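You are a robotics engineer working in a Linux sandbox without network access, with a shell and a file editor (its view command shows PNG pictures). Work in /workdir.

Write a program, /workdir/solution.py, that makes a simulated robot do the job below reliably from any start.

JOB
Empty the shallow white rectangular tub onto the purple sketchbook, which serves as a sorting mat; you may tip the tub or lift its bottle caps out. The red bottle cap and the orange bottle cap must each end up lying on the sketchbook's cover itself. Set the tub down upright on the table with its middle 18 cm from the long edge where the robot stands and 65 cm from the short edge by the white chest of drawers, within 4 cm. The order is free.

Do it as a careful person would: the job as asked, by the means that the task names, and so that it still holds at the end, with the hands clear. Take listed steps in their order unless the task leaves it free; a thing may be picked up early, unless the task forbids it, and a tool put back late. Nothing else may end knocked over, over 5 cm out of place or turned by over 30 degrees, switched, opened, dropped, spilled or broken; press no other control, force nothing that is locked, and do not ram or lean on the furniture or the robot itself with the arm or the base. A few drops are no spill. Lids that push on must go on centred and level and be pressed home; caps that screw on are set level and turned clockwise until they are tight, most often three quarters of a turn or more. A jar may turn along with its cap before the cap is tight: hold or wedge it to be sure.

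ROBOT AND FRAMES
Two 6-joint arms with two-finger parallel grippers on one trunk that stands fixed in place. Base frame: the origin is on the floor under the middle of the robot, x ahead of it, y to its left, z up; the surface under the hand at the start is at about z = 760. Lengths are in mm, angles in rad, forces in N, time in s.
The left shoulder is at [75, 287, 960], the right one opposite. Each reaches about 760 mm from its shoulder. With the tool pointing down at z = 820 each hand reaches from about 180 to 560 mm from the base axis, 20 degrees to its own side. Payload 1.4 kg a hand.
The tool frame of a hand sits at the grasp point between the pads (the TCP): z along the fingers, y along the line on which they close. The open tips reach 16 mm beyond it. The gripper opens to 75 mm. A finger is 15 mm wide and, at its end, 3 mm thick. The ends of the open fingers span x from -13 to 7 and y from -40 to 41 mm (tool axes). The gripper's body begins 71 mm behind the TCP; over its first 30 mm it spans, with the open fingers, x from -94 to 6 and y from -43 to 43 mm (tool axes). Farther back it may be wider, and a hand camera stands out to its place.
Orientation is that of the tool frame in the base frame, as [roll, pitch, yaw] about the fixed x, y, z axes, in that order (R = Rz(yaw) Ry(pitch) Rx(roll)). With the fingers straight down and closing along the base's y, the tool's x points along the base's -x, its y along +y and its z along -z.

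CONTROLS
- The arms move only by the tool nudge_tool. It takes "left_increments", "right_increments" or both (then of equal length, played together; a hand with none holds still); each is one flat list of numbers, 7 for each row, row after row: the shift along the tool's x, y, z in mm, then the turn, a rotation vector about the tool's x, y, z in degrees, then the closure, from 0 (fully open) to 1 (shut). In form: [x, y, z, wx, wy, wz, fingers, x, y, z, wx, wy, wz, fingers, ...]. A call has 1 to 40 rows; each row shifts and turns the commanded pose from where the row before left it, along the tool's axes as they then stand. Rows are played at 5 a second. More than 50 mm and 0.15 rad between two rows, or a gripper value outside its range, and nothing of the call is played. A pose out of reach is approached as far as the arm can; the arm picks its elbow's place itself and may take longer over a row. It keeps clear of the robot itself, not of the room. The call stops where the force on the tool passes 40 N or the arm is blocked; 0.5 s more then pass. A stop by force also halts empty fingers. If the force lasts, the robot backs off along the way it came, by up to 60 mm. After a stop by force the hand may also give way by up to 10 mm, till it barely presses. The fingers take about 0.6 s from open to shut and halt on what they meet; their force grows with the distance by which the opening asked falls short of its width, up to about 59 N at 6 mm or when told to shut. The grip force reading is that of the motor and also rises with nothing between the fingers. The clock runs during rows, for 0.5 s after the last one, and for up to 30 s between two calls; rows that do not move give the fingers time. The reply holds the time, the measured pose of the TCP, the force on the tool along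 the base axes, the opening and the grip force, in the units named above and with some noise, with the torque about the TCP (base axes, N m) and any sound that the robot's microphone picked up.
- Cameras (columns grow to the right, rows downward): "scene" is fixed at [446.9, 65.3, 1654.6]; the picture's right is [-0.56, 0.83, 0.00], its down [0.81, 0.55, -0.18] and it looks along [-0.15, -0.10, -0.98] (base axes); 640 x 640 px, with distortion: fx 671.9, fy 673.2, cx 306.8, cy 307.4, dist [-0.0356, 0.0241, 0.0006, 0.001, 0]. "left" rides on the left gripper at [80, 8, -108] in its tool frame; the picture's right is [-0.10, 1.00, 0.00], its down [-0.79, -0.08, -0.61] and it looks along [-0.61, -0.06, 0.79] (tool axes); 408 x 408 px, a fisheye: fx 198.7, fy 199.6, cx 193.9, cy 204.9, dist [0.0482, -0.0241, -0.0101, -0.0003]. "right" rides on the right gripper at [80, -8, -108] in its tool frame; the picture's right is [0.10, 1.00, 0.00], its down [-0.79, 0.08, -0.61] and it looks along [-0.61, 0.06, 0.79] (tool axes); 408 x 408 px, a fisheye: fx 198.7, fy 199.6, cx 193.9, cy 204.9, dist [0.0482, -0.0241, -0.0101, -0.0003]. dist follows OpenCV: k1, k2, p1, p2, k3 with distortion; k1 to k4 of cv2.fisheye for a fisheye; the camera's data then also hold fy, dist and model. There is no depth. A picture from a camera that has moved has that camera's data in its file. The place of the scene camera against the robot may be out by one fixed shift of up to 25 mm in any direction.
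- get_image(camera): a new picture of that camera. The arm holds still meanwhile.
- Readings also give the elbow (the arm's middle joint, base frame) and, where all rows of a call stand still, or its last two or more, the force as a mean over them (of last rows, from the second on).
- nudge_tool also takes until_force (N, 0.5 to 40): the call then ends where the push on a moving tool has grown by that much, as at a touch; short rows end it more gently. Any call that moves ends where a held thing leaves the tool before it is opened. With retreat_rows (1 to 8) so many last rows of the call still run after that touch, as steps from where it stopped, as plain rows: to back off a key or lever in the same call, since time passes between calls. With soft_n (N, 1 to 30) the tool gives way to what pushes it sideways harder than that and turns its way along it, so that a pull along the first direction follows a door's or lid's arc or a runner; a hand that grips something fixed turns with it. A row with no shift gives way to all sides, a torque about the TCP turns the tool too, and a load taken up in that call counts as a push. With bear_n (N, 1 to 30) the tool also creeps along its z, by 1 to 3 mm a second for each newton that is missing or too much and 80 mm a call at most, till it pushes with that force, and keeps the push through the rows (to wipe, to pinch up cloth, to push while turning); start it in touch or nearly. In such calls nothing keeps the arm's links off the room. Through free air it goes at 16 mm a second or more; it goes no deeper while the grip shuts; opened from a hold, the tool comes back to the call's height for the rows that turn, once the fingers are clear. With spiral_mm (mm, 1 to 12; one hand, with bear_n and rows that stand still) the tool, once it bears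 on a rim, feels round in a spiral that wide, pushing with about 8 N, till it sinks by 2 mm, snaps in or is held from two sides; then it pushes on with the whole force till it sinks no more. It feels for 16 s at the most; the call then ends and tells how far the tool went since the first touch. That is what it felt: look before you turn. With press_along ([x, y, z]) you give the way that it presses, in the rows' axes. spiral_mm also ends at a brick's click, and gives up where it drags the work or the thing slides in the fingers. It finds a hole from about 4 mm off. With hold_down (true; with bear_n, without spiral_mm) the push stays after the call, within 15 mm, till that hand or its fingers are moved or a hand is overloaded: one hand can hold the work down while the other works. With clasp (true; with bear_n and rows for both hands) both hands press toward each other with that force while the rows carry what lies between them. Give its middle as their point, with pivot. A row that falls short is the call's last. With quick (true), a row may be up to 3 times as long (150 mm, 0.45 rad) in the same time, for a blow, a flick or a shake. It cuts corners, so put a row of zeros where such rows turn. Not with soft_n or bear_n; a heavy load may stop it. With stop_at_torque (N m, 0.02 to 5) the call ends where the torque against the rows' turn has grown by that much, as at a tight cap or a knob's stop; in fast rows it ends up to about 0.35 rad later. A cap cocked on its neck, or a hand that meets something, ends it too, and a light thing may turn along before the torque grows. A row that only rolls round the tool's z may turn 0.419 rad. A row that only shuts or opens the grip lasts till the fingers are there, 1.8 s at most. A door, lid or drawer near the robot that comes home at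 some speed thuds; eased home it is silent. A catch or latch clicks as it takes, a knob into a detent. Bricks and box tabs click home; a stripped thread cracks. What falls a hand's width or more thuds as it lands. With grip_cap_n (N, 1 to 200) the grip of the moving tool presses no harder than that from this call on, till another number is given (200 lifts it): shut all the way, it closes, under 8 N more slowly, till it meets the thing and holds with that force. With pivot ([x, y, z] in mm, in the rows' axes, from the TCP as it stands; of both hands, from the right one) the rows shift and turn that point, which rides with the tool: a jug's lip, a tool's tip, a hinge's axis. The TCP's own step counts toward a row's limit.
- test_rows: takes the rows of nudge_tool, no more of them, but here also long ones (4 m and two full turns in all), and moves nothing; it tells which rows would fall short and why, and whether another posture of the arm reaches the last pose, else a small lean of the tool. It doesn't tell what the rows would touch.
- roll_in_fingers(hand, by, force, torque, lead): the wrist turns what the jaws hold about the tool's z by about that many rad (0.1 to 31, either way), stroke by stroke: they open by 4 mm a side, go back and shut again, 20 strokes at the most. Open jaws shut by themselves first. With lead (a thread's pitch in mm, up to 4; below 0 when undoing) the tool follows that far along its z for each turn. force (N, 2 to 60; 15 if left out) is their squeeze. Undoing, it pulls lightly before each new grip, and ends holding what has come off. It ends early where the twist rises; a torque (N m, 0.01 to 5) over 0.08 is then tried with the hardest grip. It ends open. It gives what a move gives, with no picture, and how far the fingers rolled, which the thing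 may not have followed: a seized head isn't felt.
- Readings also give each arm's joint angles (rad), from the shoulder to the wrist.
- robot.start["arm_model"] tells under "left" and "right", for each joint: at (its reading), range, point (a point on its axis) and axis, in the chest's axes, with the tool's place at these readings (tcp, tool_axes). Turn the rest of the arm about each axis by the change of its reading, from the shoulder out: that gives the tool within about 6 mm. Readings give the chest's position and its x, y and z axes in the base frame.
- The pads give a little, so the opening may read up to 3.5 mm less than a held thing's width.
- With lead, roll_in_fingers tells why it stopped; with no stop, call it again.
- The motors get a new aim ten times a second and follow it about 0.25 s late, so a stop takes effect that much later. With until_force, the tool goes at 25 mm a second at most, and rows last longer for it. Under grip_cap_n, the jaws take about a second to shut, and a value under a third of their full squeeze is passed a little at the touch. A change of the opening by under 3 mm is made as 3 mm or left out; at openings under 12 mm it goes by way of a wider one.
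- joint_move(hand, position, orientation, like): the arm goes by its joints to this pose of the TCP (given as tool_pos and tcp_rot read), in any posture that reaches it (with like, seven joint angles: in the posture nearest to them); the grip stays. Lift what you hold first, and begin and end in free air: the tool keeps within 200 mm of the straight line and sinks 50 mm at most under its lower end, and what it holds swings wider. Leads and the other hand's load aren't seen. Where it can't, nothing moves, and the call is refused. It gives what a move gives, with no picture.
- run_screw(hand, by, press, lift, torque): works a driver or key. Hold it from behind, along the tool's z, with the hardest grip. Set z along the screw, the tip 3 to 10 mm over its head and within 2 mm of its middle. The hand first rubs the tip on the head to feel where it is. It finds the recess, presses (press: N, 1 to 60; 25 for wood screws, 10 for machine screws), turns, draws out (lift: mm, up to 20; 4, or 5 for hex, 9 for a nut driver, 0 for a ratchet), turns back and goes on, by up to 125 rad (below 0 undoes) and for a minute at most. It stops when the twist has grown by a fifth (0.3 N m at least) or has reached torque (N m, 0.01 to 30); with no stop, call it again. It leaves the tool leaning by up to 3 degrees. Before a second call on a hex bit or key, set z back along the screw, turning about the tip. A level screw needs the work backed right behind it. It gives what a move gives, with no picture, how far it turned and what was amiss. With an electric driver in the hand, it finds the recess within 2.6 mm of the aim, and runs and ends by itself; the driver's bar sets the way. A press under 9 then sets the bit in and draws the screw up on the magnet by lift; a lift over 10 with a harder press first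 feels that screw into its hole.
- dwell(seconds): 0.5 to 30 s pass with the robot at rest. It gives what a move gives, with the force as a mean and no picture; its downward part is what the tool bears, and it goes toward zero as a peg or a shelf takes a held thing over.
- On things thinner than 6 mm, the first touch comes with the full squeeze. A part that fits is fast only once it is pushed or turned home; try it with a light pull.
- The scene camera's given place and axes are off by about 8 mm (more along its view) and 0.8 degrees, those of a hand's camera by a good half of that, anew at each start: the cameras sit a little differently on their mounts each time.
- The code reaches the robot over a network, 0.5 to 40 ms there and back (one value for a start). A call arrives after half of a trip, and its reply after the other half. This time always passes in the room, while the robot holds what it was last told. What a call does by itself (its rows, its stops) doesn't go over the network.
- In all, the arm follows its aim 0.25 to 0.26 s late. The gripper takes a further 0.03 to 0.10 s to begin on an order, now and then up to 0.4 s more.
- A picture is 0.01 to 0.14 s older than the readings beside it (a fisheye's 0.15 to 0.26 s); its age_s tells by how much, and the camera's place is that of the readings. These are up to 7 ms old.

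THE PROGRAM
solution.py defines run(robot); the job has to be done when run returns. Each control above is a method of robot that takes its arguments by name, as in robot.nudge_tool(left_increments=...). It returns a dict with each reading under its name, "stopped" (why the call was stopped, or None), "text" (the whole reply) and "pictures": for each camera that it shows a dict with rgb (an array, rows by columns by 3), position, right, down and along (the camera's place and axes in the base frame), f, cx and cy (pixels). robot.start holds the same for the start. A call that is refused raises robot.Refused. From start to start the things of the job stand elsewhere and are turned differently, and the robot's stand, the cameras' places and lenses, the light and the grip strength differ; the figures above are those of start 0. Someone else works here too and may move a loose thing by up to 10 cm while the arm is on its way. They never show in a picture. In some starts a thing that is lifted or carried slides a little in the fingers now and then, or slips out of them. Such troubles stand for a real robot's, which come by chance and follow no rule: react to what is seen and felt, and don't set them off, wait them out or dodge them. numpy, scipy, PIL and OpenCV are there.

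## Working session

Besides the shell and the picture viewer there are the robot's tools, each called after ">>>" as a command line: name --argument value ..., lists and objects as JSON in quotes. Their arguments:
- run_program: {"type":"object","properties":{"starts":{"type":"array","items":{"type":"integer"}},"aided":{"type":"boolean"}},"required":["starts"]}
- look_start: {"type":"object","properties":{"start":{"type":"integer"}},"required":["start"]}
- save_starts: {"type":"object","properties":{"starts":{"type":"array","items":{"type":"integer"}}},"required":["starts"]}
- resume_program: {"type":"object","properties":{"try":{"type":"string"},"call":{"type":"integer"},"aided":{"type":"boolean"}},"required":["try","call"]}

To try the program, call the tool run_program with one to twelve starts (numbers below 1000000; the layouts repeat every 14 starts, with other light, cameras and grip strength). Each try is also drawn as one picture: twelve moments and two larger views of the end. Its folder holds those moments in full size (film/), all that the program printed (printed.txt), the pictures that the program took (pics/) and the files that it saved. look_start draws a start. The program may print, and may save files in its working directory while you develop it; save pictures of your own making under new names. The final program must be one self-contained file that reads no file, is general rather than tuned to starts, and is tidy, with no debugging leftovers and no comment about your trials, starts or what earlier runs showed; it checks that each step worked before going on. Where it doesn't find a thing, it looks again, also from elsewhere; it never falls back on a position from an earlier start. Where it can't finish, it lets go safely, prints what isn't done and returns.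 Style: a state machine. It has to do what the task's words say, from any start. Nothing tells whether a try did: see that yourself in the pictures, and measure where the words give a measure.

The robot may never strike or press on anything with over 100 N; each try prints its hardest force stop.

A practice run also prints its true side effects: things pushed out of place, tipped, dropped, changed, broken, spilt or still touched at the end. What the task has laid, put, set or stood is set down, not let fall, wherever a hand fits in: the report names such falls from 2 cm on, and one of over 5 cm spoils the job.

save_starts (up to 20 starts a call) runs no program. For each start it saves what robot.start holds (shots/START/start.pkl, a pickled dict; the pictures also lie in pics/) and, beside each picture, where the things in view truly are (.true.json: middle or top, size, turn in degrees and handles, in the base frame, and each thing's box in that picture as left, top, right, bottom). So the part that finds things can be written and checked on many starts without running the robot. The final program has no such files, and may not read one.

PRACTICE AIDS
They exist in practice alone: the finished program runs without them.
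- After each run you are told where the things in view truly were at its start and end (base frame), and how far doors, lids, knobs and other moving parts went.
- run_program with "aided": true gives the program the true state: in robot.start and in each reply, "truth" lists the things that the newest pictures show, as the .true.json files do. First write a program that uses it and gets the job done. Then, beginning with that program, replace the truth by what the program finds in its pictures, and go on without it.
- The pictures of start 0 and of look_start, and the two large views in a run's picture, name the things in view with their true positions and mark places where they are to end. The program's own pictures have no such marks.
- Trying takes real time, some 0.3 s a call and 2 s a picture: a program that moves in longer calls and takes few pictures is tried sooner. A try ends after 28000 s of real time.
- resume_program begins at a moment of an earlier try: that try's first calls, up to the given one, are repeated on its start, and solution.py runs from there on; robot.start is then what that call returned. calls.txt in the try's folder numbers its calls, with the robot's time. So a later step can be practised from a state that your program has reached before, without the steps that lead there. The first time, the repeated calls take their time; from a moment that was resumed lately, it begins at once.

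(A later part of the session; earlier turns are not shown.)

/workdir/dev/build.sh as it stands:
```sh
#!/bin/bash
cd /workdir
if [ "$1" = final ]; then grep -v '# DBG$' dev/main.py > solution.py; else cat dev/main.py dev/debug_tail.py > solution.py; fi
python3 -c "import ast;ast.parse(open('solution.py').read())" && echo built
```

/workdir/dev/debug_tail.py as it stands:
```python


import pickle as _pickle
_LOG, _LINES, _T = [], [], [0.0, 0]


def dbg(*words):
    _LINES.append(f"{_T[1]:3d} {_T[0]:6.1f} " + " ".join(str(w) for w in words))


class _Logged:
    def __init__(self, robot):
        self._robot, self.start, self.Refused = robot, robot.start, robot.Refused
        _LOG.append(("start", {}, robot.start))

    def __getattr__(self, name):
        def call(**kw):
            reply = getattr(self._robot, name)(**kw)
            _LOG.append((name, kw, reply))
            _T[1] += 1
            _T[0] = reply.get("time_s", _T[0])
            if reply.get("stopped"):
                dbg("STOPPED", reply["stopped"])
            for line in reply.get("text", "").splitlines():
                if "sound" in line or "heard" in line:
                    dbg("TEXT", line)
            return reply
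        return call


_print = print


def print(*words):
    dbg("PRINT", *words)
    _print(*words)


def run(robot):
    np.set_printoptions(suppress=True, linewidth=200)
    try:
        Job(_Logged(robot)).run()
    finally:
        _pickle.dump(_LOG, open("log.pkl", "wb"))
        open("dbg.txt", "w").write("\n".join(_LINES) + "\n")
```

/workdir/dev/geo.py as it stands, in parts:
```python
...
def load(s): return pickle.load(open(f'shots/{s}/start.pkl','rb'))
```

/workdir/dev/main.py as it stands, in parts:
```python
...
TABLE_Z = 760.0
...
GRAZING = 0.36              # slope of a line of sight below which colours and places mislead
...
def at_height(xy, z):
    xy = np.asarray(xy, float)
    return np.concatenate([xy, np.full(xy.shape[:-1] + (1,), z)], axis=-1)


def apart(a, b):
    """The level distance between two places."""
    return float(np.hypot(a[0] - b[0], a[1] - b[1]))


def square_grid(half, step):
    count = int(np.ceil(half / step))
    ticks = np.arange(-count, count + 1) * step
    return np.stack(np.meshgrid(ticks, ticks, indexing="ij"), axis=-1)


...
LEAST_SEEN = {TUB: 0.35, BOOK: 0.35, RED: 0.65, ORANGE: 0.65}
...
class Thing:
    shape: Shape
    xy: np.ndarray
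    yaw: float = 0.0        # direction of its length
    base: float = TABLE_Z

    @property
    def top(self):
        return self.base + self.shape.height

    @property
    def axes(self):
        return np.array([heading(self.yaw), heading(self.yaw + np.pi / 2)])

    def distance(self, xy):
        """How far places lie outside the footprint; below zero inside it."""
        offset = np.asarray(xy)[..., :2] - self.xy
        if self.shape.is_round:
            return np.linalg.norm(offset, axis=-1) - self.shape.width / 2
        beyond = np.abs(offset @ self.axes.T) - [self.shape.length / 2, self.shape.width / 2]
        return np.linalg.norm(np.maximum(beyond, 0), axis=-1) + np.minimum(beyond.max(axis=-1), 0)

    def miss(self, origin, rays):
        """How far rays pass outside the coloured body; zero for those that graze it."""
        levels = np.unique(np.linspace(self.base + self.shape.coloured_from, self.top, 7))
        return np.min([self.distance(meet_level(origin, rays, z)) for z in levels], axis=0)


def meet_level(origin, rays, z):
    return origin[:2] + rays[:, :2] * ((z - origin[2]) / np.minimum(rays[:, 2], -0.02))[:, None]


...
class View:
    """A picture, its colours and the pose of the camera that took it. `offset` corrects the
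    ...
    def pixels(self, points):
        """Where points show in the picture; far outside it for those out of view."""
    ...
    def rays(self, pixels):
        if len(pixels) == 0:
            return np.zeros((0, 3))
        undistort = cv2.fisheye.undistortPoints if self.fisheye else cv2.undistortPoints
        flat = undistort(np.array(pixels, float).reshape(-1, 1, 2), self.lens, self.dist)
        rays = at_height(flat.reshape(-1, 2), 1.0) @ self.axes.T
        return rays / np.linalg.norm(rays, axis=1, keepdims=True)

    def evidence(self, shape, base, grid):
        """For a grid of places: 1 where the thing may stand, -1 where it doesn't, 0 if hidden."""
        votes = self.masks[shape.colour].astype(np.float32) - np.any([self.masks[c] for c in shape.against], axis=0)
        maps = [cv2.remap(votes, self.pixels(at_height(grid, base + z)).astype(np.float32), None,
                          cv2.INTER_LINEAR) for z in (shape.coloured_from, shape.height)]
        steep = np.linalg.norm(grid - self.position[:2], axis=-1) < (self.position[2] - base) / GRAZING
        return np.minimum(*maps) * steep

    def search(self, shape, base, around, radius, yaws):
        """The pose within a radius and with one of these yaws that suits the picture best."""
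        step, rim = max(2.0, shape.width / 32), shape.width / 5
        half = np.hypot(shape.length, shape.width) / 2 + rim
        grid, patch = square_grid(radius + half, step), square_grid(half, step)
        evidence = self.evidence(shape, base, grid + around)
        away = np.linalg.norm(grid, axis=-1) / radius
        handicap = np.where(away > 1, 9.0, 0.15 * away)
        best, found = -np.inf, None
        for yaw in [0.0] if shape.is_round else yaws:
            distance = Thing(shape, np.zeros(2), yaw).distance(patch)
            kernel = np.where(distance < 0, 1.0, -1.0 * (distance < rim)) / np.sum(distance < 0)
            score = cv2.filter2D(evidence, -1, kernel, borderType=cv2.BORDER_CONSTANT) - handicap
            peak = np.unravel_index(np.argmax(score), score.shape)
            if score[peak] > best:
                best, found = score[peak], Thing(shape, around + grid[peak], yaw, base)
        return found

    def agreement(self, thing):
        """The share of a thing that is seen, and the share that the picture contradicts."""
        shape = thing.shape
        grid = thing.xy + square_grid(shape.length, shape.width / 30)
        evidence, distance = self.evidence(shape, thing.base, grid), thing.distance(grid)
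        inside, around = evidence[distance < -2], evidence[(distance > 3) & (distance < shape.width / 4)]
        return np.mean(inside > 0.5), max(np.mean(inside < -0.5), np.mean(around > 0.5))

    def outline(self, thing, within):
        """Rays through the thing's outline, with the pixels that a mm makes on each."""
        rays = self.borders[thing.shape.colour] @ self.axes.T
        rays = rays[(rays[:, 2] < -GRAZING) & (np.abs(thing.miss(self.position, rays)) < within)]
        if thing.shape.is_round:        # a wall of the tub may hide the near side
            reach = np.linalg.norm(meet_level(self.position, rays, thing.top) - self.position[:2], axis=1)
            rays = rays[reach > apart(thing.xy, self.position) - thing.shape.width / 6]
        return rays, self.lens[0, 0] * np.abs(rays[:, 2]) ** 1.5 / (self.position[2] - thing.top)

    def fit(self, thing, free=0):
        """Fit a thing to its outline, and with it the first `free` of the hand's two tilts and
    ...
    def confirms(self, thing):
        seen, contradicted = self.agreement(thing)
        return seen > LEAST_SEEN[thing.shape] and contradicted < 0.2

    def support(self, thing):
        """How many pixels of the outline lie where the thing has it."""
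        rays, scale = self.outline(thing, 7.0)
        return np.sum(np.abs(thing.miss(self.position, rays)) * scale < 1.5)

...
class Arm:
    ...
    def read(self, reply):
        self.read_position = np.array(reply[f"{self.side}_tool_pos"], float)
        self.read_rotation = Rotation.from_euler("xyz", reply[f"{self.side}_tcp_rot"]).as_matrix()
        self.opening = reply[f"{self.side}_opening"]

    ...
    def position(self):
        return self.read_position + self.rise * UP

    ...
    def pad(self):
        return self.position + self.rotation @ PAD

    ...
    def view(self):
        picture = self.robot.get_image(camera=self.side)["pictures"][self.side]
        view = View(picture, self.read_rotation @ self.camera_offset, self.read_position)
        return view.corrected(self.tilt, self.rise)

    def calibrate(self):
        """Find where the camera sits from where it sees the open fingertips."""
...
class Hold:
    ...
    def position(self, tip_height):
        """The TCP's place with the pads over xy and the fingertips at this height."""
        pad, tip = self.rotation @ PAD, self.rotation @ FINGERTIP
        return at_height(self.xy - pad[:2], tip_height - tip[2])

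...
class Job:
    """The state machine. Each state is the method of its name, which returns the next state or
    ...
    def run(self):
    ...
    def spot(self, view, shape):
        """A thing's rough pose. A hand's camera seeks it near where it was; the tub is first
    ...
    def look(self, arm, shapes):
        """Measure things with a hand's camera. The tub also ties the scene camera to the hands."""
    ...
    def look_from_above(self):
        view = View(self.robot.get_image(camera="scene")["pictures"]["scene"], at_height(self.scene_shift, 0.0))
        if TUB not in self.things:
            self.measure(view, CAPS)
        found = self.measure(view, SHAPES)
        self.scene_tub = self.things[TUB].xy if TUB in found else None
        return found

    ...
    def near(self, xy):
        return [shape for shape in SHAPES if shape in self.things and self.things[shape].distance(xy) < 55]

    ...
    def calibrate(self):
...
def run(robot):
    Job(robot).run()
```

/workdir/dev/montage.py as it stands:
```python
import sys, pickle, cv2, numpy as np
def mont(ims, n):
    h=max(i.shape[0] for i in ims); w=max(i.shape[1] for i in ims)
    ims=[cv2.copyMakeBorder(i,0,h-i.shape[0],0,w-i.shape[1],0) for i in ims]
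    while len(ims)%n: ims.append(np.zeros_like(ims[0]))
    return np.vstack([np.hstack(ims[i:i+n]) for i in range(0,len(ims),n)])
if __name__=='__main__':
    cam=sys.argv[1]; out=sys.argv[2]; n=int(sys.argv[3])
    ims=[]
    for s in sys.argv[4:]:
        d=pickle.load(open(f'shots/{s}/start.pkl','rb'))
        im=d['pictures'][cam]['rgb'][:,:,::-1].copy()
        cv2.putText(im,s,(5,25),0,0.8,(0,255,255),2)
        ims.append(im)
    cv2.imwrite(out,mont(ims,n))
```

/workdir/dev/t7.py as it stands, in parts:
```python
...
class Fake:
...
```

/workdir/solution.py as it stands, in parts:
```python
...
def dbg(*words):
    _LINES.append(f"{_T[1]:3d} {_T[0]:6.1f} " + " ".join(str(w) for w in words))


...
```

```bash
cd /workdir; ls runs; for s in 0 8; do echo == $s; grep -v 'aim \[' runs/010_start$s/dbg.txt | cut -c1-200 | head -120; done
```

```text
002_start0
005_start0
005_start1
005_start2
005_start27
005_start3
005_start5
005_start7
005_start9
006_start0
007_start1
007_start2
007_start5
007_start8
008_start10
008_start11
008_start12
008_start13
008_start14
008_start15
008_start16
008_start3
008_start4
008_start6
008_start7
008_start9
009_start12
009_start17
009_start18
009_start19
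009_start20
009_start6
010_start0
010_start10
010_start5
010_start8
== 0
  0    0.0 -- CALIBRATE
  6    6.7 -- MEASURE_TABLE
 16   12.2 PRINT the tub's place is at [ 406. -201.]
 16   12.2 -- SURVEY
 24   20.7    measured False [('red cap', [388.5, 58.8], 0, 760.0), ('orange cap', [398.9, -2.1], 0, 760.0)] [0. 0. 0.] 0.0
 24   20.7    measured False [('tub', [399.3, 27.7], 90, 760.0), ('sketchbook', [600.3, 70.6], 81, 760.0), ('red cap', [388.6, 58.8], 0, 762.0), ('orange cap', [399.0, -1.9], 0, 762.0)] [0. 0. 0.] 0.0
 24   20.7 -- APPROACH_CAP
 24   20.7    hold left [389.  59.] 0 22 48
 27   27.1    measured True [('tub', [384.3, 33.9], 91, 760.0), ('red cap', [371.3, 63.4], 0, 762.0), ('orange cap', [382.3, 4.3], 0, 762.0)] [-1.5 -2.   0. ] 2.5
 27   27.1    hold left [371.  63.] -30 15 48
 29   31.5    measured True [('tub', [384.6, 36.0], 91, 760.0), ('red cap', [371.8, 66.4], 0, 762.0), ('orange cap', [381.9, 7.4], 0, 762.0)] [-1.7 -1.9  0. ] 1.4
 29   31.5 -- GRIP_CAP
 39   40.5 touch 0.5 offset [ 1.7 -0.9 -0.5]
 40   43.1 -- CARRY_CAP
 42   45.6    laying True [561. 129.] -19 15
 42   45.6 MISCHIEF slip at [426.7, 83.4, 825.1]
 44   53.5    measured True [('sketchbook', [579.9, 73.0], 84, 760.0)] [-3.4 -2.4  0. ] 0.9
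 44   53.5 -- LAY_CAP
 44   53.5 PRINT LAY_CAP: the red cap isn't in the fingers
 44   53.5 -- LET_GO
 51   63.5 -- SURVEY
 52   63.5    measured False [('tub', [387.8, 38.8], 89, 760.0), ('sketchbook', [585.5, 76.8], 81, 760.0), ('red cap', [383.0, 83.0], 0, 762.0), ('orange cap', [386.4, 8.1], 0, 762.0)] [0. 0. 0.] 0.0
 52   63.5 -- APPROACH_CAP
 52   63.5    hold left [383.  83.] -90 22 54
 55   72.0    measured True [('tub', [385.3, 38.2], 90, 760.0)] [-2.2 -1.7  0. ] 0.6
 55   72.0 PRINT APPROACH_CAP: the red cap isn't under the hand
 55   72.0 -- LET_GO
 56   76.7 -- SURVEY
 57   76.7    measured False [('tub', [385.3, 38.2], 89, 760.0), ('sketchbook', [582.9, 76.1], 81, 760.0), ('red cap', [380.6, 82.4], 0, 762.0), ('orange cap', [383.9, 7.4], 0, 762.0)] [0. 0. 0.] 0.0
 57   76.7 -- APPROACH_CAP
 57   76.7    hold left [381.  82.] -80 15 48
 60   84.0    measured True [('tub', [385.1, 38.7], 90, 760.0), ('red cap', [380.0, 83.7], 0, 762.0)] [-2.3 -1.4  0. ] -0.1
 60   84.0 -- GRIP_CAP
 70   93.0 touch -1.2 offset [-6.4 -2.3  1.8]
 76   98.5 touch -0.1 offset [ 7.3 -3.3 -2.1]
 82  103.9 touch -0.3 offset [-1.6  5.9  0.4]
 83  106.8 -- CARRY_CAP
 85  109.2    laying True [558. 129.] -19 15
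 85  109.2 MISCHIEF slip at [442.4, 108.1, 822.2]
 87  116.7    measured True [('sketchbook', [579.8, 73.9], 84, 760.0)] [-3.3 -2.4  0. ] 1.5
 87  116.7 -- LAY_CAP
 87  116.7 PRINT LAY_CAP: the red cap isn't in the fingers
 87  116.7 -- LET_GO
 93  125.5 -- SURVEY
 94  125.5    measured False [('tub', [390.1, 41.9], 91, 760.0), ('sketchbook', [582.7, 76.6], 81, 760.0), ('orange cap', [387.5, 10.8], 0, 762.0)] [0. 0. 0.] 0.0
 97  129.1    measured False [('tub', [390.1, 41.9], 91, 760.0), ('sketchbook', [582.7, 76.6], 81, 760.0), ('orange cap', [387.5, 10.9], 0, 762.0)] [0. 0. 0.] 0.0
 99  132.3    measured True [] [-2.5 -2.5  0. ] -0.5
102  137.2    measured True [] [-3.2 -1.3  0. ] -5.7
105  141.8    measured True [] [-3. -4.  0.] -5.7
108  146.7    measured True [] [-3.6 -0.2  0. ] -1.2
111  151.5    measured True [('red cap', [473.0, 88.2], 0, 760.0)] [-2.3  0.8  0. ] -5.5
112  154.4 -- APPROACH_CAP
112  154.4    hold left [473.  88.] 0 22 54
115  160.9    measured True [('tub', [390.7, 39.4], 92, 760.0), ('sketchbook', [576.2, 81.6], 83, 760.0)] [-1.9 -1.5  0. ] 1.3
115  160.9 PRINT APPROACH_CAP: the red cap isn't under the hand
115  160.9 -- LET_GO
116  164.3 -- SURVEY
117  164.3    measured False [('tub', [390.0, 42.0], 91, 760.0), ('sketchbook', [582.7, 76.6], 81, 760.0), ('orange cap', [387.5, 10.8], 0, 762.0)] [0. 0. 0.] 0.0
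120  167.9    measured False [('tub', [390.1, 42.0], 91, 760.0), ('sketchbook', [582.8, 76.6], 81, 760.0), ('orange cap', [387.5, 10.9], 0, 762.0)] [0. 0. 0.] 0.0
122  171.2    measured True [] [-2.9 -1.8  0. ] -1.0
125  176.1    measured True [] [-3.6 -1.4  0. ] -5.9
128  180.9    measured True [('red cap', [472.3, 64.0], 0, 760.0)] [-3.2 -3.2  0. ] -5.9
129  183.0 -- APPROACH_CAP
129  183.0    hold left [472.  64.] 0 22 54
131  188.1    measured True [('tub', [390.5, 39.0], 92, 760.0), ('sketchbook', [576.2, 80.3], 83, 760.0)] [-1.8 -1.5  0. ] 1.8
131  188.1 PRINT APPROACH_CAP: the red cap isn't under the hand
131  188.1 -- LET_GO
133  193.1 -- SURVEY
134  193.1    measured False [('tub', [390.1, 42.0], 91, 760.0), ('sketchbook', [582.8, 76.7], 81, 760.0), ('orange cap', [387.4, 10.8], 0, 762.0)] [0. 0. 0.] 0.0
137  196.8    measured False [('tub', [390.1, 41.9], 91, 760.0), ('sketchbook', [582.8, 76.6], 81, 760.0), ('orange cap', [387.5, 10.8], 0, 762.0)] [0. 0. 0.] 0.0
139  200.1    measured True [] [-2.4 -2.2  0. ] 0.4
142  204.9    measured True [] [-3.3 -1.3  0. ] -5.7
145  209.6    measured True [('red cap', [475.5, 64.4], 0, 760.0)] [-2.9 -4.   0. ] -5.7
146  211.7 -- APPROACH_CAP
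146  211.7    hold left [475.  64.] -10 22 48
149  217.9    measured True [('tub', [389.7, 38.7], 92, 760.0), ('sketchbook', [574.8, 81.2], 83, 760.0)] [-2.1 -1.3  0. ] 0.5
149  217.9 PRINT APPROACH_CAP: the red cap isn't under the hand
149  217.9 -- LET_GO
151  223.0 -- SURVEY
152  223.0    measured False [('tub', [390.0, 41.9], 90, 760.0), ('sketchbook', [582.9, 76.7], 81, 760.0), ('orange cap', [387.6, 10.8], 0, 762.0)] [0. 0. 0.] 0.0
155  226.7    measured False [('tub', [390.1, 42.0], 91, 760.0), ('sketchbook', [582.7, 76.6], 81, 760.0), ('orange cap', [387.5, 10.9], 0, 762.0)] [0. 0. 0.] 0.0
157  229.9    measured True [] [-2.5 -2.2  0. ] -0.6
160  234.8    measured True [] [-3.2 -1.1  0. ] -5.1
163  239.7    measured True [('red cap', [473.5, 64.2], 0, 760.0)] [-2.9 -3.6  0. ] -5.1
164  241.8 -- APPROACH_CAP
164  241.8    hold right [388.  11.] 60 22 49
167  248.9    measured True [('tub', [383.2, 48.5], 90, 760.0), ('orange cap', [380.1, 14.9], 0, 762.0)] [-3.6  0.   0. ] -5.6
167  248.9 -- GRIP_CAP
177  257.8 touch 0.1 offset [ 2.2 -0.3 -0.9]
178  260.4 -- CARRY_CAP
182  264.8    laying True [541.  18.] 33 22
182  264.8 MISCHIEF slip at [456.4, 14.6, 832.0]
184  271.6    measured True [('sketchbook', [577.6, 76.2], 81, 760.0)] [-3.6  0.8  0. ] -5.7
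184  271.6 -- LAY_CAP
184  271.6 PRINT LAY_CAP: the orange cap isn't in the fingers
184  271.6 -- LET_GO
191  282.3 -- SURVEY
192  282.3    measured False [('tub', [396.4, 40.7], 92, 760.0), ('sketchbook', [582.7, 76.6], 81, 760.0), ('orange cap', [471.0, 15.1], 0, 760.0)] [0. 0. 0.] 0.0
195  286.0    measured False [('tub', [396.4, 40.7], 92, 760.0), ('sketchbook', [582.9, 76.7], 81, 760.0), ('orange cap', [471.0, 15.1], 0, 760.0)] [0. 0. 0.] 0.0
197  289.2    measured True [] [-2.8 -1.8  0. ] -0.9
200  294.0    measured True [] [-3.1 -1.2  0. ] -4.2
203  298.7    measured True [] [-2.9 -3.7  0. ] -4.2
206  303.5    measured True [] [-3.3  0.8  0. ] -2.1
209  308.4    measured True [] [-2.5  1.3  0. ] -4.8
212  313.1    measured True [] [-1.4  0.7  0. ] -1.4
213  315.4 -- APPROACH_CAP
213  315.4    hold left [471.  15.] 0 15 43
216  322.3    measured True [('tub', [395.7, 38.2], 92, 760.0), ('sketchbook', [573.6, 73.8], 81, 760.0)] [-1.7 -1.6  0. ] -0.9
216  322.3 PRINT APPROACH_CAP: the orange cap isn't under the hand
216  322.3 -- LET_GO
217  326.1 -- SURVEY
218  326.1    measured False [('tub', [396.4, 40.8], 91, 760.0), ('sketchbook', [582.6, 76.6], 81, 760.0), ('orange cap', [471.0, 15.2], 0, 760.0)] [0. 0. 0.] 0.0
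221  329.7    measured False [('tub', [396.4, 40.7], 92, 760.0), ('sketchbook', [582.7, 76.6], 81, 760.0), ('orange cap', [471.1, 15.1], 0, 760.0)] [0. 0. 0.] 0.0
223  332.9    measured True [] [-2.5 -2.7  0. ] 0.1
226  337.8    measured True [] [-3.3 -1.1  0. ] -5.6
229  342.5    measured True [] [-3.1 -3.6  0. ] -5.6
232  347.4    measured True [] [-3.5  0.7  0. ] -1.5
235  352.2    measured True [] [-2.4  1.2  0. ] -5.1
238  357.1    measured True [] [-1.1  1.3  0. ] -1.6
239  359.4 -- APPROACH_CAP
== 8
  0    0.0 -- CALIBRATE
  6    6.4 -- MEASURE_TABLE
 12    9.3 PRINT the tub's place is at [ 458. -198.]
 12    9.3 -- SURVEY
 19   16.7    measured False [('red cap', [417.9, 58.8], 0, 760.0), ('orange cap', [426.8, -2.5], 0, 760.0)] [0. 0. 0.] 0.0
 19   16.7    measured False [('tub', [427.8, 26.8], 89, 760.0), ('sketchbook', [617.4, 53.1], 4, 760.0), ('red cap', [418.7, 58.7], 0, 762.0), ('orange cap', [427.6, -2.4], 0, 762.0)] [0. 0. 0.] 0.0
 19   16.7 -- APPROACH_CAP
 19   16.7    hold left [419.  59.] 0 15 48
 22   23.3    measured True [('tub', [427.5, 26.0], 87, 760.0), ('red cap', [417.6, 56.7], 0, 762.0), ('orange cap', [424.7, -3.7], 0, 762.0)] [0.4 0.4 0. ] -1.1
 22   23.3 -- GRIP_CAP
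 32   32.0 touch 0.3 offset [ 1.  -0.2 -0.3]
 33   34.6 -- CARRY_CAP
 35   37.0    laying True [551.  80.] -24 15
 35   37.0 MISCHIEF slip at [504.3, 69.4, 827.8]
 37   43.8    measured True [('sketchbook', [663.9, 82.6], 1, 760.0)] [-1.9  0.3  0. ] -1.3
 37   43.8 PRINT CARRY_CAP: the red cap isn't in the fingers
 37   43.8 -- LET_GO
 44   54.6 -- SURVEY
 45   54.6    measured False [('tub', [428.1, 17.4], 90, 760.0), ('sketchbook', [668.6, 86.8], 4, 760.0), ('red cap', [493.4, 72.6], 0, 760.0), ('orange cap', [428.0, -9.7], 0, 762.0)] [0. 0. 0.] 0.0
 45   54.6 -- APPROACH_CAP
 45   54.6    hold left [493.  73.] 10 8 54
 48   62.5    measured True [('tub', [426.4, 21.3], 87, 760.0)] [0.  0.6 0. ] -2.6
 48   62.5 PRINT APPROACH_CAP: the red cap isn't under the hand
 48   62.5 -- LET_GO
 49   66.0 -- SURVEY
 50   66.0    measured False [('tub', [426.4, 21.3], 90, 760.0), ('sketchbook', [667.0, 90.8], 4, 760.0), ('orange cap', [426.4, -5.8], 0, 762.0)] [0. 0. 0.] 0.0
 53   69.5    measured False [('tub', [426.5, 21.3], 90, 760.0), ('sketchbook', [667.0, 90.7], 4, 760.0), ('orange cap', [426.3, -5.7], 0, 762.0)] [0. 0. 0.] 0.0
 55   72.7    measured True [] [-0.2  1.   0. ] -2.1
 58   77.4    measured True [] [-0.6  0.3  0. ] -5.4
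 61   82.2    measured True [] [-0.6 -0.1  0. ] -3.2
 64   87.2    measured True [] [-1.8  0.5  0. ] -0.4
 67   92.0    measured True [] [-0.7  1.3  0. ] -4.2
 70   96.7    measured True [] [-0.   1.3  0. ] -1.4
 71   98.9 -- APPROACH_CAP
 71   98.9    hold left [426.  -6.] -40 29 55
 73  105.1    measured True [('tub', [433.0, 16.6], 87, 760.0), ('orange cap', [430.4, -11.1], 0, 762.0)] [0.1 1.  0. ] -2.9
 73  105.1 -- GRIP_CAP
 83  113.9 touch 0.6 offset [ 2.2  0.7 -1.3]
 84  116.8 -- CARRY_CAP
 86  119.3    laying True [601. 119.] -19 29
 86  119.3 MISCHIEF slip at [506.7, 47.1, 831.6]
 88  127.9    measured True [('sketchbook', [663.1, 87.9], 2, 760.0)] [-1.9  1.1  0. ] -3.5
 88  127.9 -- LAY_CAP
 88  127.9 PRINT LAY_CAP: the orange cap isn't in the fingers
 88  127.9 -- LET_GO
 91  135.3 -- SURVEY
 92  135.3    measured False [('tub', [419.5, 9.6], 88, 760.0), ('sketchbook', [667.0, 90.8], 4, 760.0), ('orange cap', [488.1, -13.3], 0, 760.0)] [0. 0. 0.] 0.0
 95  138.8    measured False [('tub', [419.6, 9.5], 88, 760.0), ('sketchbook', [667.0, 90.7], 4, 760.0), ('orange cap', [488.1, -13.3], 0, 760.0)] [0. 0. 0.] 0.0
 97  142.0    measured True [] [-0.3  1.3  0. ] -2.6
100  146.8    measured True [('red cap', [488.0, 70.1], 0, 760.0)] [-0.5  0.4  0. ] -5.3
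101  149.8 -- APPROACH_CAP
101  149.8    hold left [488.  70.] 20 22 54
104  156.8    measured True [('tub', [419.5, 8.5], 86, 760.0)] [-0.7  0.4  0. ] -2.9
104  156.8 PRINT APPROACH_CAP: the red cap isn't under the hand
104  156.8 -- LET_GO
106  161.9 -- SURVEY
107  161.9    measured False [('tub', [419.6, 9.5], 88, 760.0), ('sketchbook', [667.0, 90.7], 4, 760.0), ('orange cap', [488.1, -13.2], 0, 760.0)] [0. 0. 0.] 0.0
110  165.4    measured False [('tub', [419.6, 9.6], 88, 760.0), ('sketchbook', [666.9, 90.6], 4, 760.0), ('orange cap', [488.1, -13.4], 0, 760.0)] [0. 0. 0.] 0.0
112  168.6    measured True [] [ 0.4 -0.1  0. ] -2.9
115  173.4    measured True [('red cap', [486.2, 70.5], 0, 760.0)] [-0.2  1.   0. ] -5.4
116  176.3 -- APPROACH_CAP
116  176.3    hold left [486.  70.] 20 22 54
118  182.4    measured True [('tub', [419.7, 8.5], 86, 760.0)] [-0.7  0.2  0. ] -2.6
118  182.4 PRINT APPROACH_CAP: the red cap isn't under the hand
118  182.4 -- LET_GO
120  187.4 -- SURVEY
121  187.4    measured False [('tub', [419.6, 9.5], 88, 760.0), ('sketchbook', [667.0, 90.8], 4, 760.0), ('orange cap', [488.1, -13.3], 0, 760.0)] [0. 0. 0.] 0.0
124  190.9    measured False [('tub', [419.6, 9.5], 88, 760.0), ('sketchbook', [667.0, 90.7], 4, 760.0), ('orange cap', [488.1, -13.3], 0, 760.0)] [0. 0. 0.] 0.0
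126  194.1    measured True [] [ 0.8 -0.1  0. ] -1.6
129  199.0    measured True [('red cap', [487.8, 70.3], 0, 760.0)] [-0.4  0.5  0. ] -5.5
130  202.0 -- APPROACH_CAP
130  202.0    hold left [488.  70.] 20 22 54
132  208.0    measured True [('tub', [418.7, 8.6], 86, 760.0)] [-0.6  0.7  0. ] -2.7
132  208.0 PRINT APPROACH_CAP: the red cap isn't under the hand
132  208.0 -- LET_GO
134  213.1 -- SURVEY
135  213.1    measured False [('tub', [419.6, 9.6], 88, 760.0), ('sketchbook', [667.0, 90.7], 4, 760.0), ('orange cap', [488.1, -13.3], 0, 760.0)] [0. 0. 0.] 0.0
138  216.7    measured False [('tub', [419.6, 9.5], 88, 760.0), ('sketchbook', [667.0, 90.7], 4, 760.0), ('orange cap', [488.1, -13.3], 0, 760.0)] [0. 0. 0.] 0.0
140  219.9    measured True [] [-0.9  1.7  0. ] -4.6
143  224.8    measured True [('red cap', [487.7, 70.0], 0, 760.0)] [-0.5  0.6  0. ] -5.5
144  227.9 -- APPROACH_CAP
144  227.9    hold left [488.  70.] 20 22 54
146  233.8    measured True [('tub', [418.2, 9.2], 86, 760.0)] [-0.3  1.4  0. ] -3.1
146  233.8 PRINT APPROACH_CAP: the red cap isn't under the hand
146  233.8 -- LET_GO
148  239.1 -- SURVEY
149  239.1    measured False [('tub', [419.5, 9.6], 88, 760.0), ('sketchbook', [667.0, 90.7], 4, 760.0), ('orange cap', [488.0, -13.4], 0, 760.0)] [0. 0. 0.] 0.0
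152  242.6    measured False [('tub', [419.6, 9.5], 88, 760.0), ('sketchbook', [667.0, 90.7], 4, 760.0), ('orange cap', [488.2, -13.3], 0, 760.0)] [0. 0. 0.] 0.0
154  245.8    measured True [] [0.5 0.6 0. ] -0.8
157  250.6    measured True [('red cap', [488.1, 70.0], 0, 760.0)] [-0.3  0.4  0. ] -4.5
158  253.6 -- APPROACH_CAP
158  253.6    hold left [488. -13.] 0 15 55
160  260.0    measured True [('tub', [423.3, 8.5], 86, 760.0)] [0.2 1.1 0. ] -3.2
160  260.0 PRINT APPROACH_CAP: the orange cap isn't under the hand
160  260.0 -- LET_GO
162  265.4 -- SURVEY
163  265.4    measured False [('tub', [419.5, 9.6], 88, 760.0), ('sketchbook', [667.0, 90.8], 4, 760.0), ('orange cap', [488.1, -13.2], 0, 760.0)] [0. 0. 0.] 0.0
166  268.9    measured False [('tub', [419.6, 9.5], 88, 760.0), ('sketchbook', [667.0, 90.7], 4, 760.0), ('orange cap', [488.2, -13.3], 0, 760.0)] [0. 0. 0.] 0.0
168  272.1    measured True [] [-0.4  1.1  0. ] -3.7
171  277.0    measured True [('red cap', [488.7, 70.1], 0, 760.0)] [-0.5  0.5  0. ] -5.2
172  280.0 -- APPROACH_CAP
172  280.0    hold left [488. -13.] 0 15 55
174  286.4    measured True [('tub', [423.0, 8.4], 86, 760.0)] [0.2 1.3 0. ] -3.6
174  286.4 PRINT APPROACH_CAP: the orange cap isn't under the hand
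174  286.4 -- LET_GO
176  292.0 -- SURVEY
177  292.0    measured False [('tub', [419.5, 9.6], 88, 760.0), ('sketchbook', [666.9, 90.8], 4, 760.0), ('orange cap', [488.2, -13.4], 0, 760.0)] [0. 0. 0.] 0.0
180  295.5    measured False [('tub', [419.6, 9.5], 88, 760.0), ('sketchbook', [667.0, 90.7], 4, 760.0), ('orange cap', [488.1, -13.2], 0, 760.0)] [0. 0. 0.] 0.0
182  298.7    measured True [] [0.  0.5 0. ] -3.0
185  303.7    measured True [('red cap', [487.8, 70.1], 0, 760.0)] [-0.5  0.4  0. ] -5.5
186  306.7 -- APPROACH_CAP
186  306.7    hold left [488. -13.] 0 15 55
188  313.2    measured True [('tub', [423.3, 9.0], 86, 760.0)] [0.1 0.8 0. ] -2.3
188  313.2 PRINT APPROACH_CAP: the orange cap isn't under the hand
188  313.2 -- LET_GO
190  318.7 -- SURVEY
191  318.7    measured False [('tub', [419.6, 9.5], 88, 760.0), ('sketchbook', [667.0, 90.7], 4, 760.0), ('orange cap', [488.0, -13.2], 0, 760.0)] [0. 0. 0.] 0.0
194  322.2    measured False [('tub', [419.6, 9.5], 88, 760.0), ('sketchbook', [667.0, 90.7], 4, 760.0), ('orange cap', [488.1, -13.2], 0, 760.0)] [0. 0. 0.] 0.0
196  325.4    measured True [] [-0.5  1.2  0. ] -3.5
199  330.2    measured True [('red cap', [487.5, 70.0], 0, 760.0)] [-0.6  0.6  0. ] -5.8
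```

```bash
cd /workdir; cat dev/show.py; python3 dev/show.py 3 010_start0:55,115,131,216 010_start8:48,104
```

```text
import sys, pickle, cv2, numpy as np
sys.path.insert(0,'/workdir/dev')
from montage import mont
# usage: show.py ncols run:call run:call ...
ims=[]; cache={}
for a in sys.argv[2:]:
    run,call=a.split(':')
    if run not in cache: cache[run]=pickle.load(open(f'/workdir/runs/{run}/log.pkl','rb'))
    for c in call.split(','):
        name,kw,rep=cache[run][int(c)]
        im=list(rep['pictures'].values())[0]['rgb'][:,:,::-1].copy()
        if im.shape[0]!=408: im=cv2.resize(im,(408,408),interpolation=cv2.INTER_AREA)
        cv2.putText(im,f'{run[4:]}:{c}',(3,14),0,0.5,(0,255,255),1)
        ims.append(im)
cv2.imwrite('/tmp/m.png',mont(ims,int(sys.argv[1])))
```

View /tmp/m.png

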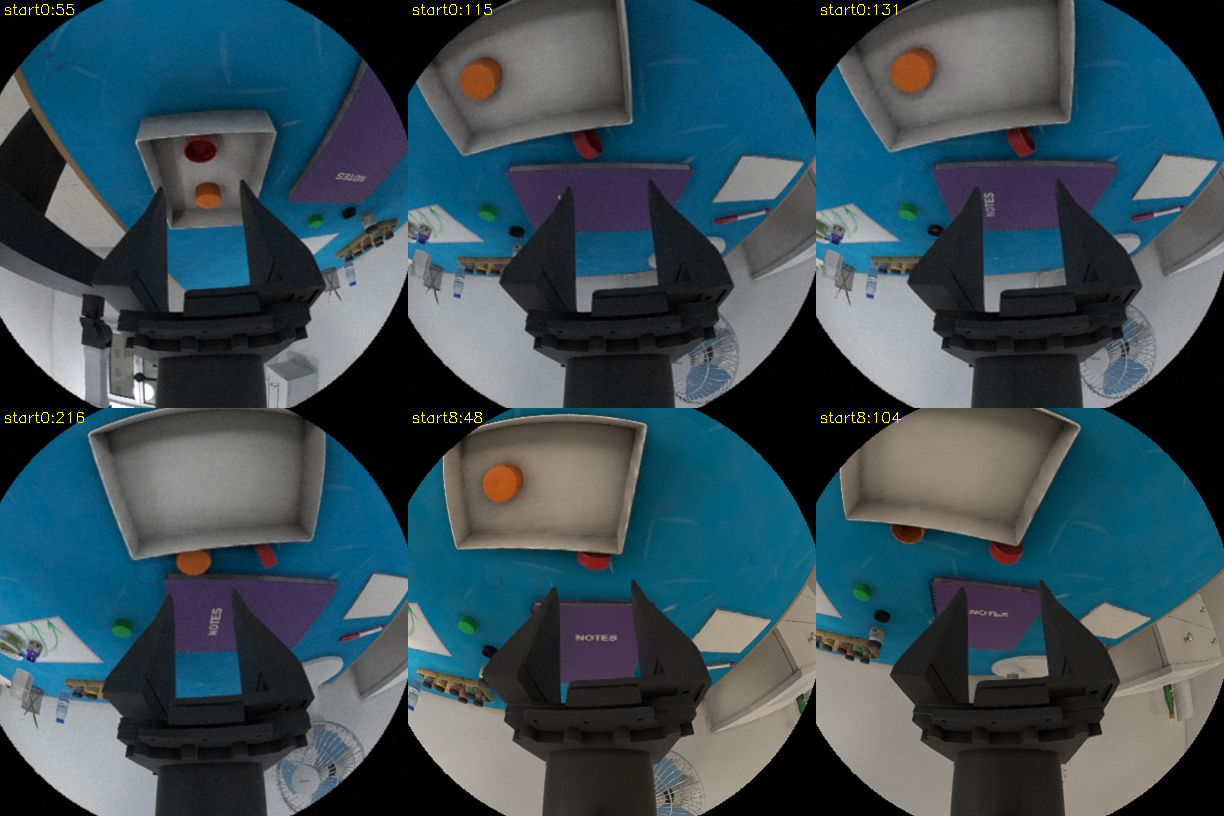

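```bash
cd /workdir; cat dev/t7.py; cat dev/ov.py; cat dev/truth.py; ls runs/010_start0 | head -20; cp dev/main.py dev/main_before_side.py
```

```text
"""Replay the logged looks with the present estimator."""
import sys,pickle,re,glob,time; sys.path.insert(0,'/workdir'); sys.path.insert(0,'/workdir/dev')
import solution as S, numpy as np
from truth import truth
from multiprocessing import Pool
np.set_printoptions(precision=1,suppress=True,linewidth=200)
class Fake:
    def __init__(s,d): s.start=d; s.next=None
    def get_image(s,camera): return s.next
def one(run):
    n=int(run.split('start')[1]); log=pickle.load(open(run+'/log.pkl','rb')); lines=open(run+'/dbg.txt').read().splitlines()
    F=Fake(log[0][2]); J=S.Job(F); out=[]
    looks={int(l.split()[0]) for l in lines if re.search(r'measured (left|right|True)|under the hand',l)}
    touches={int(l.split()[0]):l.split()[2] for l in lines if l.split()[2] in('touch','laid')}
    first=min(i for i,e in enumerate(log) if e[0]=='get_image' and e[1]['camera']=='scene'); cal=set()
    for i,(name,kw,rep) in enumerate(log[1:],1):
        if name=='nudge_tool':
            for a in J.arms:
                if f'{a.side}_increments' in kw: a.read(rep); last=a
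        else:
            F.next=rep; cam=kw['camera']
            if cam=='scene': J.missing={S.TUB,S.BOOK,*S.CAPS}-J.look_from_above()
            else:
                a=getattr(J,cam)
                if i<first and cam not in cal:
                    if a.calibrate(): cal.add(cam)
                elif i in looks:
                    t0=time.time(); f=J.look(a,(S.TUB,S.BOOK,*S.CAPS))
                    out.append((run[5:],i,cam[0],np.degrees(a.tilt[:2]),round(a.rise,1),''.join(s.name[0] for s in (S.TUB,S.BOOK,*S.CAPS) if s in f),J.things[S.TUB].xy,J.things[S.BOOK].xy,round(time.time()-t0,1)))
        if i in touches and out and len(out[-1])==9:
            out[-1]+=(touches[i],round(last.tip_height-(762 if touches[i]=='touch' else 773),1))
    return out
if __name__=='__main__':
    runs=[r for p in sys.argv[2:] for r in sorted(glob.glob('runs/'+p))]
    with Pool(8) as p: res=sum(p.map(one,runs),[])
    for r in res:
        if re.search(sys.argv[1],r[0]): print(*r)
    for k in('touch','laid'):
        v=[r[10] for r in res if len(r)>9 and r[9]==k]; print(k,len(v),np.mean(v).round(1),np.std(v).round(1),min(v),max(v))
    print('tilt max',max(np.linalg.norm(r[3]) for r in res),'rise',min(r[4] for r in res),max(r[4] for r in res),'time',max(r[8] for r in res))
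import sys,pickle,re; sys.path.insert(0,'/workdir'); sys.path.insert(0,'/workdir/dev')
import solution as S, numpy as np, cv2
from montage import mont
from t7 import Fake
np.set_printoptions(precision=1,suppress=True,linewidth=200)
def draw(im,v,t,k):
    sh=t.shape
    if sh.is_round: ring=t.xy+sh.width/2*np.array([S.heading(a) for a in np.linspace(0,6.3,40)])
    else:
        c=np.array([[1,1],[1,-1],[-1,-1],[-1,1],[1,1]])*[sh.length/2,sh.width/2]@t.axes+t.xy
        ring=np.vstack([np.linspace(c[i],c[i+1],15) for i in range(4)])
    for z in {t.base+sh.coloured_from,t.top}:
        for p in v.pixels(S.at_height(ring,z)): cv2.circle(im,tuple(int(x) for x in (p+.5)*k),1,(0,255,0) if z==t.top else (0,255,255),-1)
ims=[]
for arg in sys.argv[2:]:
    run,calls=arg.split(':'); calls=[int(c) for c in calls.split(',')]
    log=pickle.load(open(f'runs/{run}/log.pkl','rb')); F=Fake(log[0][2]); J=S.Job(F); cal=set()
    first=min(i for i,e in enumerate(log) if e[0]=='get_image' and e[1]['camera']=='scene')
    for i,(name,kw,rep) in enumerate(log[1:max(calls)+1],1):
        if name=='nudge_tool':
            for a in J.arms:
                if f'{a.side}_increments' in kw: a.read(rep)
        else:
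            F.next=rep; cam=kw['camera']
            if cam=='scene': J.missing={S.TUB,S.BOOK,*S.CAPS}-J.look_from_above()
            else:
                a=getattr(J,cam)
                if i<first and cam not in cal:
                    if a.calibrate(): cal.add(cam); print('cal',cam,a.camera_offset)
                elif i in calls:
                    if i>110: J.things[S.TUB]=S.replace(J.things[S.TUB],xy=a.pad[:2]+[52,0])
                    f=J.look(a,(S.TUB,S.BOOK,*S.CAPS)); v=a.view()
                    im=cv2.resize(v.rgb[:300,:,::-1].copy(),None,fx=1.5,fy=1.5)
                    for s in f: draw(im,v,J.things[s],1.5)
                    print(i,a.read_position,np.degrees(S.Rotation.from_matrix(a.read_rotation).as_euler('xyz')),np.degrees(a.tilt),round(a.rise,1),[(s.name,J.things[s].xy,round(np.degrees(J.things[s].yaw),1)) for s in f])
                    ims.append(im)
cv2.imwrite('/tmp/m.png',mont(ims,int(sys.argv[1])))
import json,glob,pickle,numpy as np
def truth(s):
    out={}
    for f in glob.glob(f'shots/{s}/pics/*.true.json'):
        for t in json.load(open(f))['things']:
            out[(t['name'],tuple(t.get('centre',t.get('top'))))]=t
    return list(out.values())
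if __name__=='__main__':
  for s in range(20):
    d=pickle.load(open(f'shots/{s}/start.pkl','rb'))
    print('==',s,d['left_tool_pos'],d['right_tool_pos'],d['chest position'],d['pictures']['scene']['position'])
    for t in sorted(truth(s),key=lambda t:t['name']):
        if t['name'] in('bottle cap','cap tub','sketchbook','craft table'):
            print('   ',t['name'],t.get('centre',t.get('top')),t.get('size'),t.get('yaw'),t.get('tilt'))
calls.txt
dbg.txt
film
film.png
log.pkl
pics
printed.txt
solution.py
```

```bash
cd /workdir; python3 - <<'EOF'
import re
s=open('dev/main.py').read()
def sub(a,b):
    global s
    assert s.count(a)==1,(s.count(a),a)
    s=s.replace(a,b)
sub('''    yaw: float = 0.0        # direction of its length
    base: float = TABLE_Z

    @property
    def top(self):
        return self.base + self.shape.height
''','''    yaw: float = 0.0        # direction of its length, or of the axis of a cap on its side
    base: float = TABLE_Z
    on_side: bool = False

    @property
    def top(self):
        return self.base + (self.shape.width if self.on_side else self.shape.height)
''')
sub('''    def distance(self, xy):
        """How far places lie outside the footprint; below zero inside it."""
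        offset = np.asarray(xy)[..., :2] - self.xy
        if self.shape.is_round:
            return np.linalg.norm(offset, axis=-1) - self.shape.width / 2
        beyond = np.abs(offset @ self.axes.T) - [self.shape.length / 2, self.shape.width / 2]
''','''    def distance(self, xy, z=None):
        """How far places lie outside the footprint, or the section at height z; below zero inside."""
        offset = np.asarray(xy)[..., :2] - self.xy
        half = [self.shape.length / 2, self.shape.width / 2]
        if self.on_side:
            half = [self.shape.height / 2, half[1] if z is None else np.sqrt(abs((z - self.base) * (self.top - z)))]
        elif self.shape.is_round:
            return np.linalg.norm(offset, axis=-1) - half[1]
        beyond = np.abs(offset @ self.axes.T) - half
''')
sub('''        levels = np.unique(np.linspace(self.base + self.shape.coloured_from, self.top, 7))
        return np.min([self.distance(meet_level(origin, rays, z)) for z in levels], axis=0)
''','''        levels = np.unique(np.linspace(self.base + self.shape.coloured_from, self.top, 15 if self.on_side else 7))
        return np.min([self.distance(meet_level(origin, rays, z), z) for z in levels], axis=0)
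''')
sub('''    return origin[:2] + rays[:, :2] * ((z - origin[2]) / np.minimum(rays[:, 2], -0.02))[:, None]
''','''    return origin[:2] + rays[..., :2] * (z - origin[2]) / np.minimum(rays[..., 2:], -0.02)
''')
sub('''    def evidence(self, shape, base, grid):
        """For a grid of places: 1 where the thing may stand, -1 where it doesn't, 0 if hidden."""
        votes = self.masks[shape.colour].astype(np.float32) - np.any([self.masks[c] for c in shape.against], axis=0)
        maps = [cv2.remap(votes, self.pixels(at_height(grid, base + z)).astype(np.float32), None,
                          cv2.INTER_LINEAR) for z in (shape.coloured_from, shape.height)]
        steep = np.linalg.norm(grid - self.position[:2], axis=-1) < (self.position[2] - base) / GRAZING
        return np.minimum(*maps) * steep
''','''    def evidence(self, shape, grid, z):
        """For a grid of places: 1 where the thing may be, -1 where it isn't, 0 where it is hidden."""
        votes = self.masks[shape.colour].astype(np.float32) - np.any([self.masks[c] for c in shape.against], axis=0)
        steep = np.linalg.norm(grid - self.position[:2], axis=-1) < (self.position[2] - z) / GRAZING
        return cv2.remap(votes, self.pixels(at_height(grid, z)).astype(np.float32), None, cv2.INTER_LINEAR) * steep
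''')
sub('''        evidence = self.evidence(shape, base, grid + around)
        away''','''        if shape.is_round:              # a cap on its side fills only a part of its circle
            evidence = np.maximum(self.evidence(shape, grid + around, base + shape.height / 2), 0)
        else:
            evidence = np.minimum(*(self.evidence(shape, grid + around, base + z)
                                    for z in (shape.coloured_from, shape.height)))
        away''')
sub('''        shape = thing.shape
        grid = thing.xy + square_grid(shape.length, shape.width / 30)
        evidence, distance = self.evidence(shape, thing.base, grid), thing.distance(grid)
        inside, around = evidence[distance < -2], evidence[(distance > 3) & (distance < shape.width / 4)]
''','''        shape = thing.shape
        grid = thing.xy + square_grid(shape.length + shape.height, shape.width / 30)
        z = (thing.base + shape.coloured_from + thing.top) / 2
        evidence, miss = self.evidence(shape, grid, z), thing.miss(self.position, at_height(grid, z) - self.position)
        inside, around = evidence[miss < -2], evidence[(miss > 3) & (miss < shape.width / 4)]
''')
sub('''        if thing.shape.is_round:        # a wall of the tub may hide the near side
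''','''        if thing.shape.is_round and not thing.on_side:      # a wall of the tub may hide the near side
''')
open('dev/main.py','w').write(s)
EOF
dev/build.sh
cat > dev/t10.py <<'EOF'
"""Replay the logged looks; compare flat and on-side hypotheses, old and new agreement."""
import sys,pickle,re,glob,time,importlib.util; sys.path.insert(0,'/workdir'); sys.path.insert(0,'/workdir/dev')
import solution as S, numpy as np
import main_before_side as O
from multiprocessing import Pool
from t7 import Fake
np.set_printoptions(precision=2,suppress=True,linewidth=200)
def oldagree(v,t):
    o=O.View.__new__(O.View); o.__dict__.update(v.__dict__)
    return o.agreement(O.Thing(getattr(O,{'tub':'TUB','sketchbook':'BOOK','red cap':'RED','orange cap':'ORANGE'}[t.shape.name]),t.xy,t.yaw,t.base))
def one(run):
    log=pickle.load(open(run+'/log.pkl','rb')); lines=open(run+'/dbg.txt').read().splitlines()
    F=Fake(log[0][2]); J=S.Job(F); out=[]
    looks={int(l.split()[0]) for l in lines if re.search(r'measured (left|right|True)|under the hand',l)}
    first=min(i for i,e in enumerate(log) if e[0]=='get_image' and e[1]['camera']=='scene'); cal=set()
    cur=[0,'']
    def measure(view,shapes):
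        found=set()
        for shape in shapes:
            rough=J.spot(view,shape); t=view.fit(rough)[0]
            rec=dict(run=run[5:],call=cur[0],cam=cur[1],name=shape.name,xy=t.xy,new=view.agreement(t),old=oldagree(view,t),sup=view.support(t),d=S.apart(t.xy,cur[2]))
            if shape.is_round:
                ss=[view.fit(S.replace(rough,yaw=y,on_side=True))[0] for y in np.arange(4)*np.pi/4]
                b=max(ss,key=lambda x:np.subtract(*view.agreement(x)))
                rec.update(side=view.agreement(b),ssup=view.support(b),sxy=b.xy,syaw=np.degrees(b.yaw))
            out.append(rec)
            if view.confirms(t) or (rec['old'][0]>S.LEAST_SEEN[shape] and rec['old'][1]<.2): J.things[shape]=t; found.add(shape)
        return found
    J.measure=measure
    for i,(name,kw,rep) in enumerate(log[1:260],1):
        if name=='nudge_tool':
            for a in J.arms:
                if f'{a.side}_increments' in kw: a.read(rep)
        else:
            F.next=rep; cam=kw['camera']; cur[:]=i,cam,(np.zeros(2) if cam=='scene' else getattr(J,cam).pad)
            if cam=='scene': J.missing={S.TUB,S.BOOK,*S.CAPS}-J.look_from_above()
            else:
                a=getattr(J,cam)
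                if i<first and cam not in cal:
                    if a.calibrate(): cal.add(cam)
                elif i in looks: J.look(a,J.near(a.pad[:2]))
    return out
if __name__=='__main__':
    runs=[r for p in sys.argv[1:] for r in sorted(glob.glob('runs/'+p))]
    with Pool(2) as p: res=sum(p.map(one,runs,1),[])
    pickle.dump(res,open('/tmp/t10.pkl','wb'))
EOF
time OMP_NUM_THREADS=1 python3 dev/t10.py '008_*' '009_*' '010_*'
```

```text
built
real	4m5.782s
user	7m55.589s
sys	0m4.649s
```

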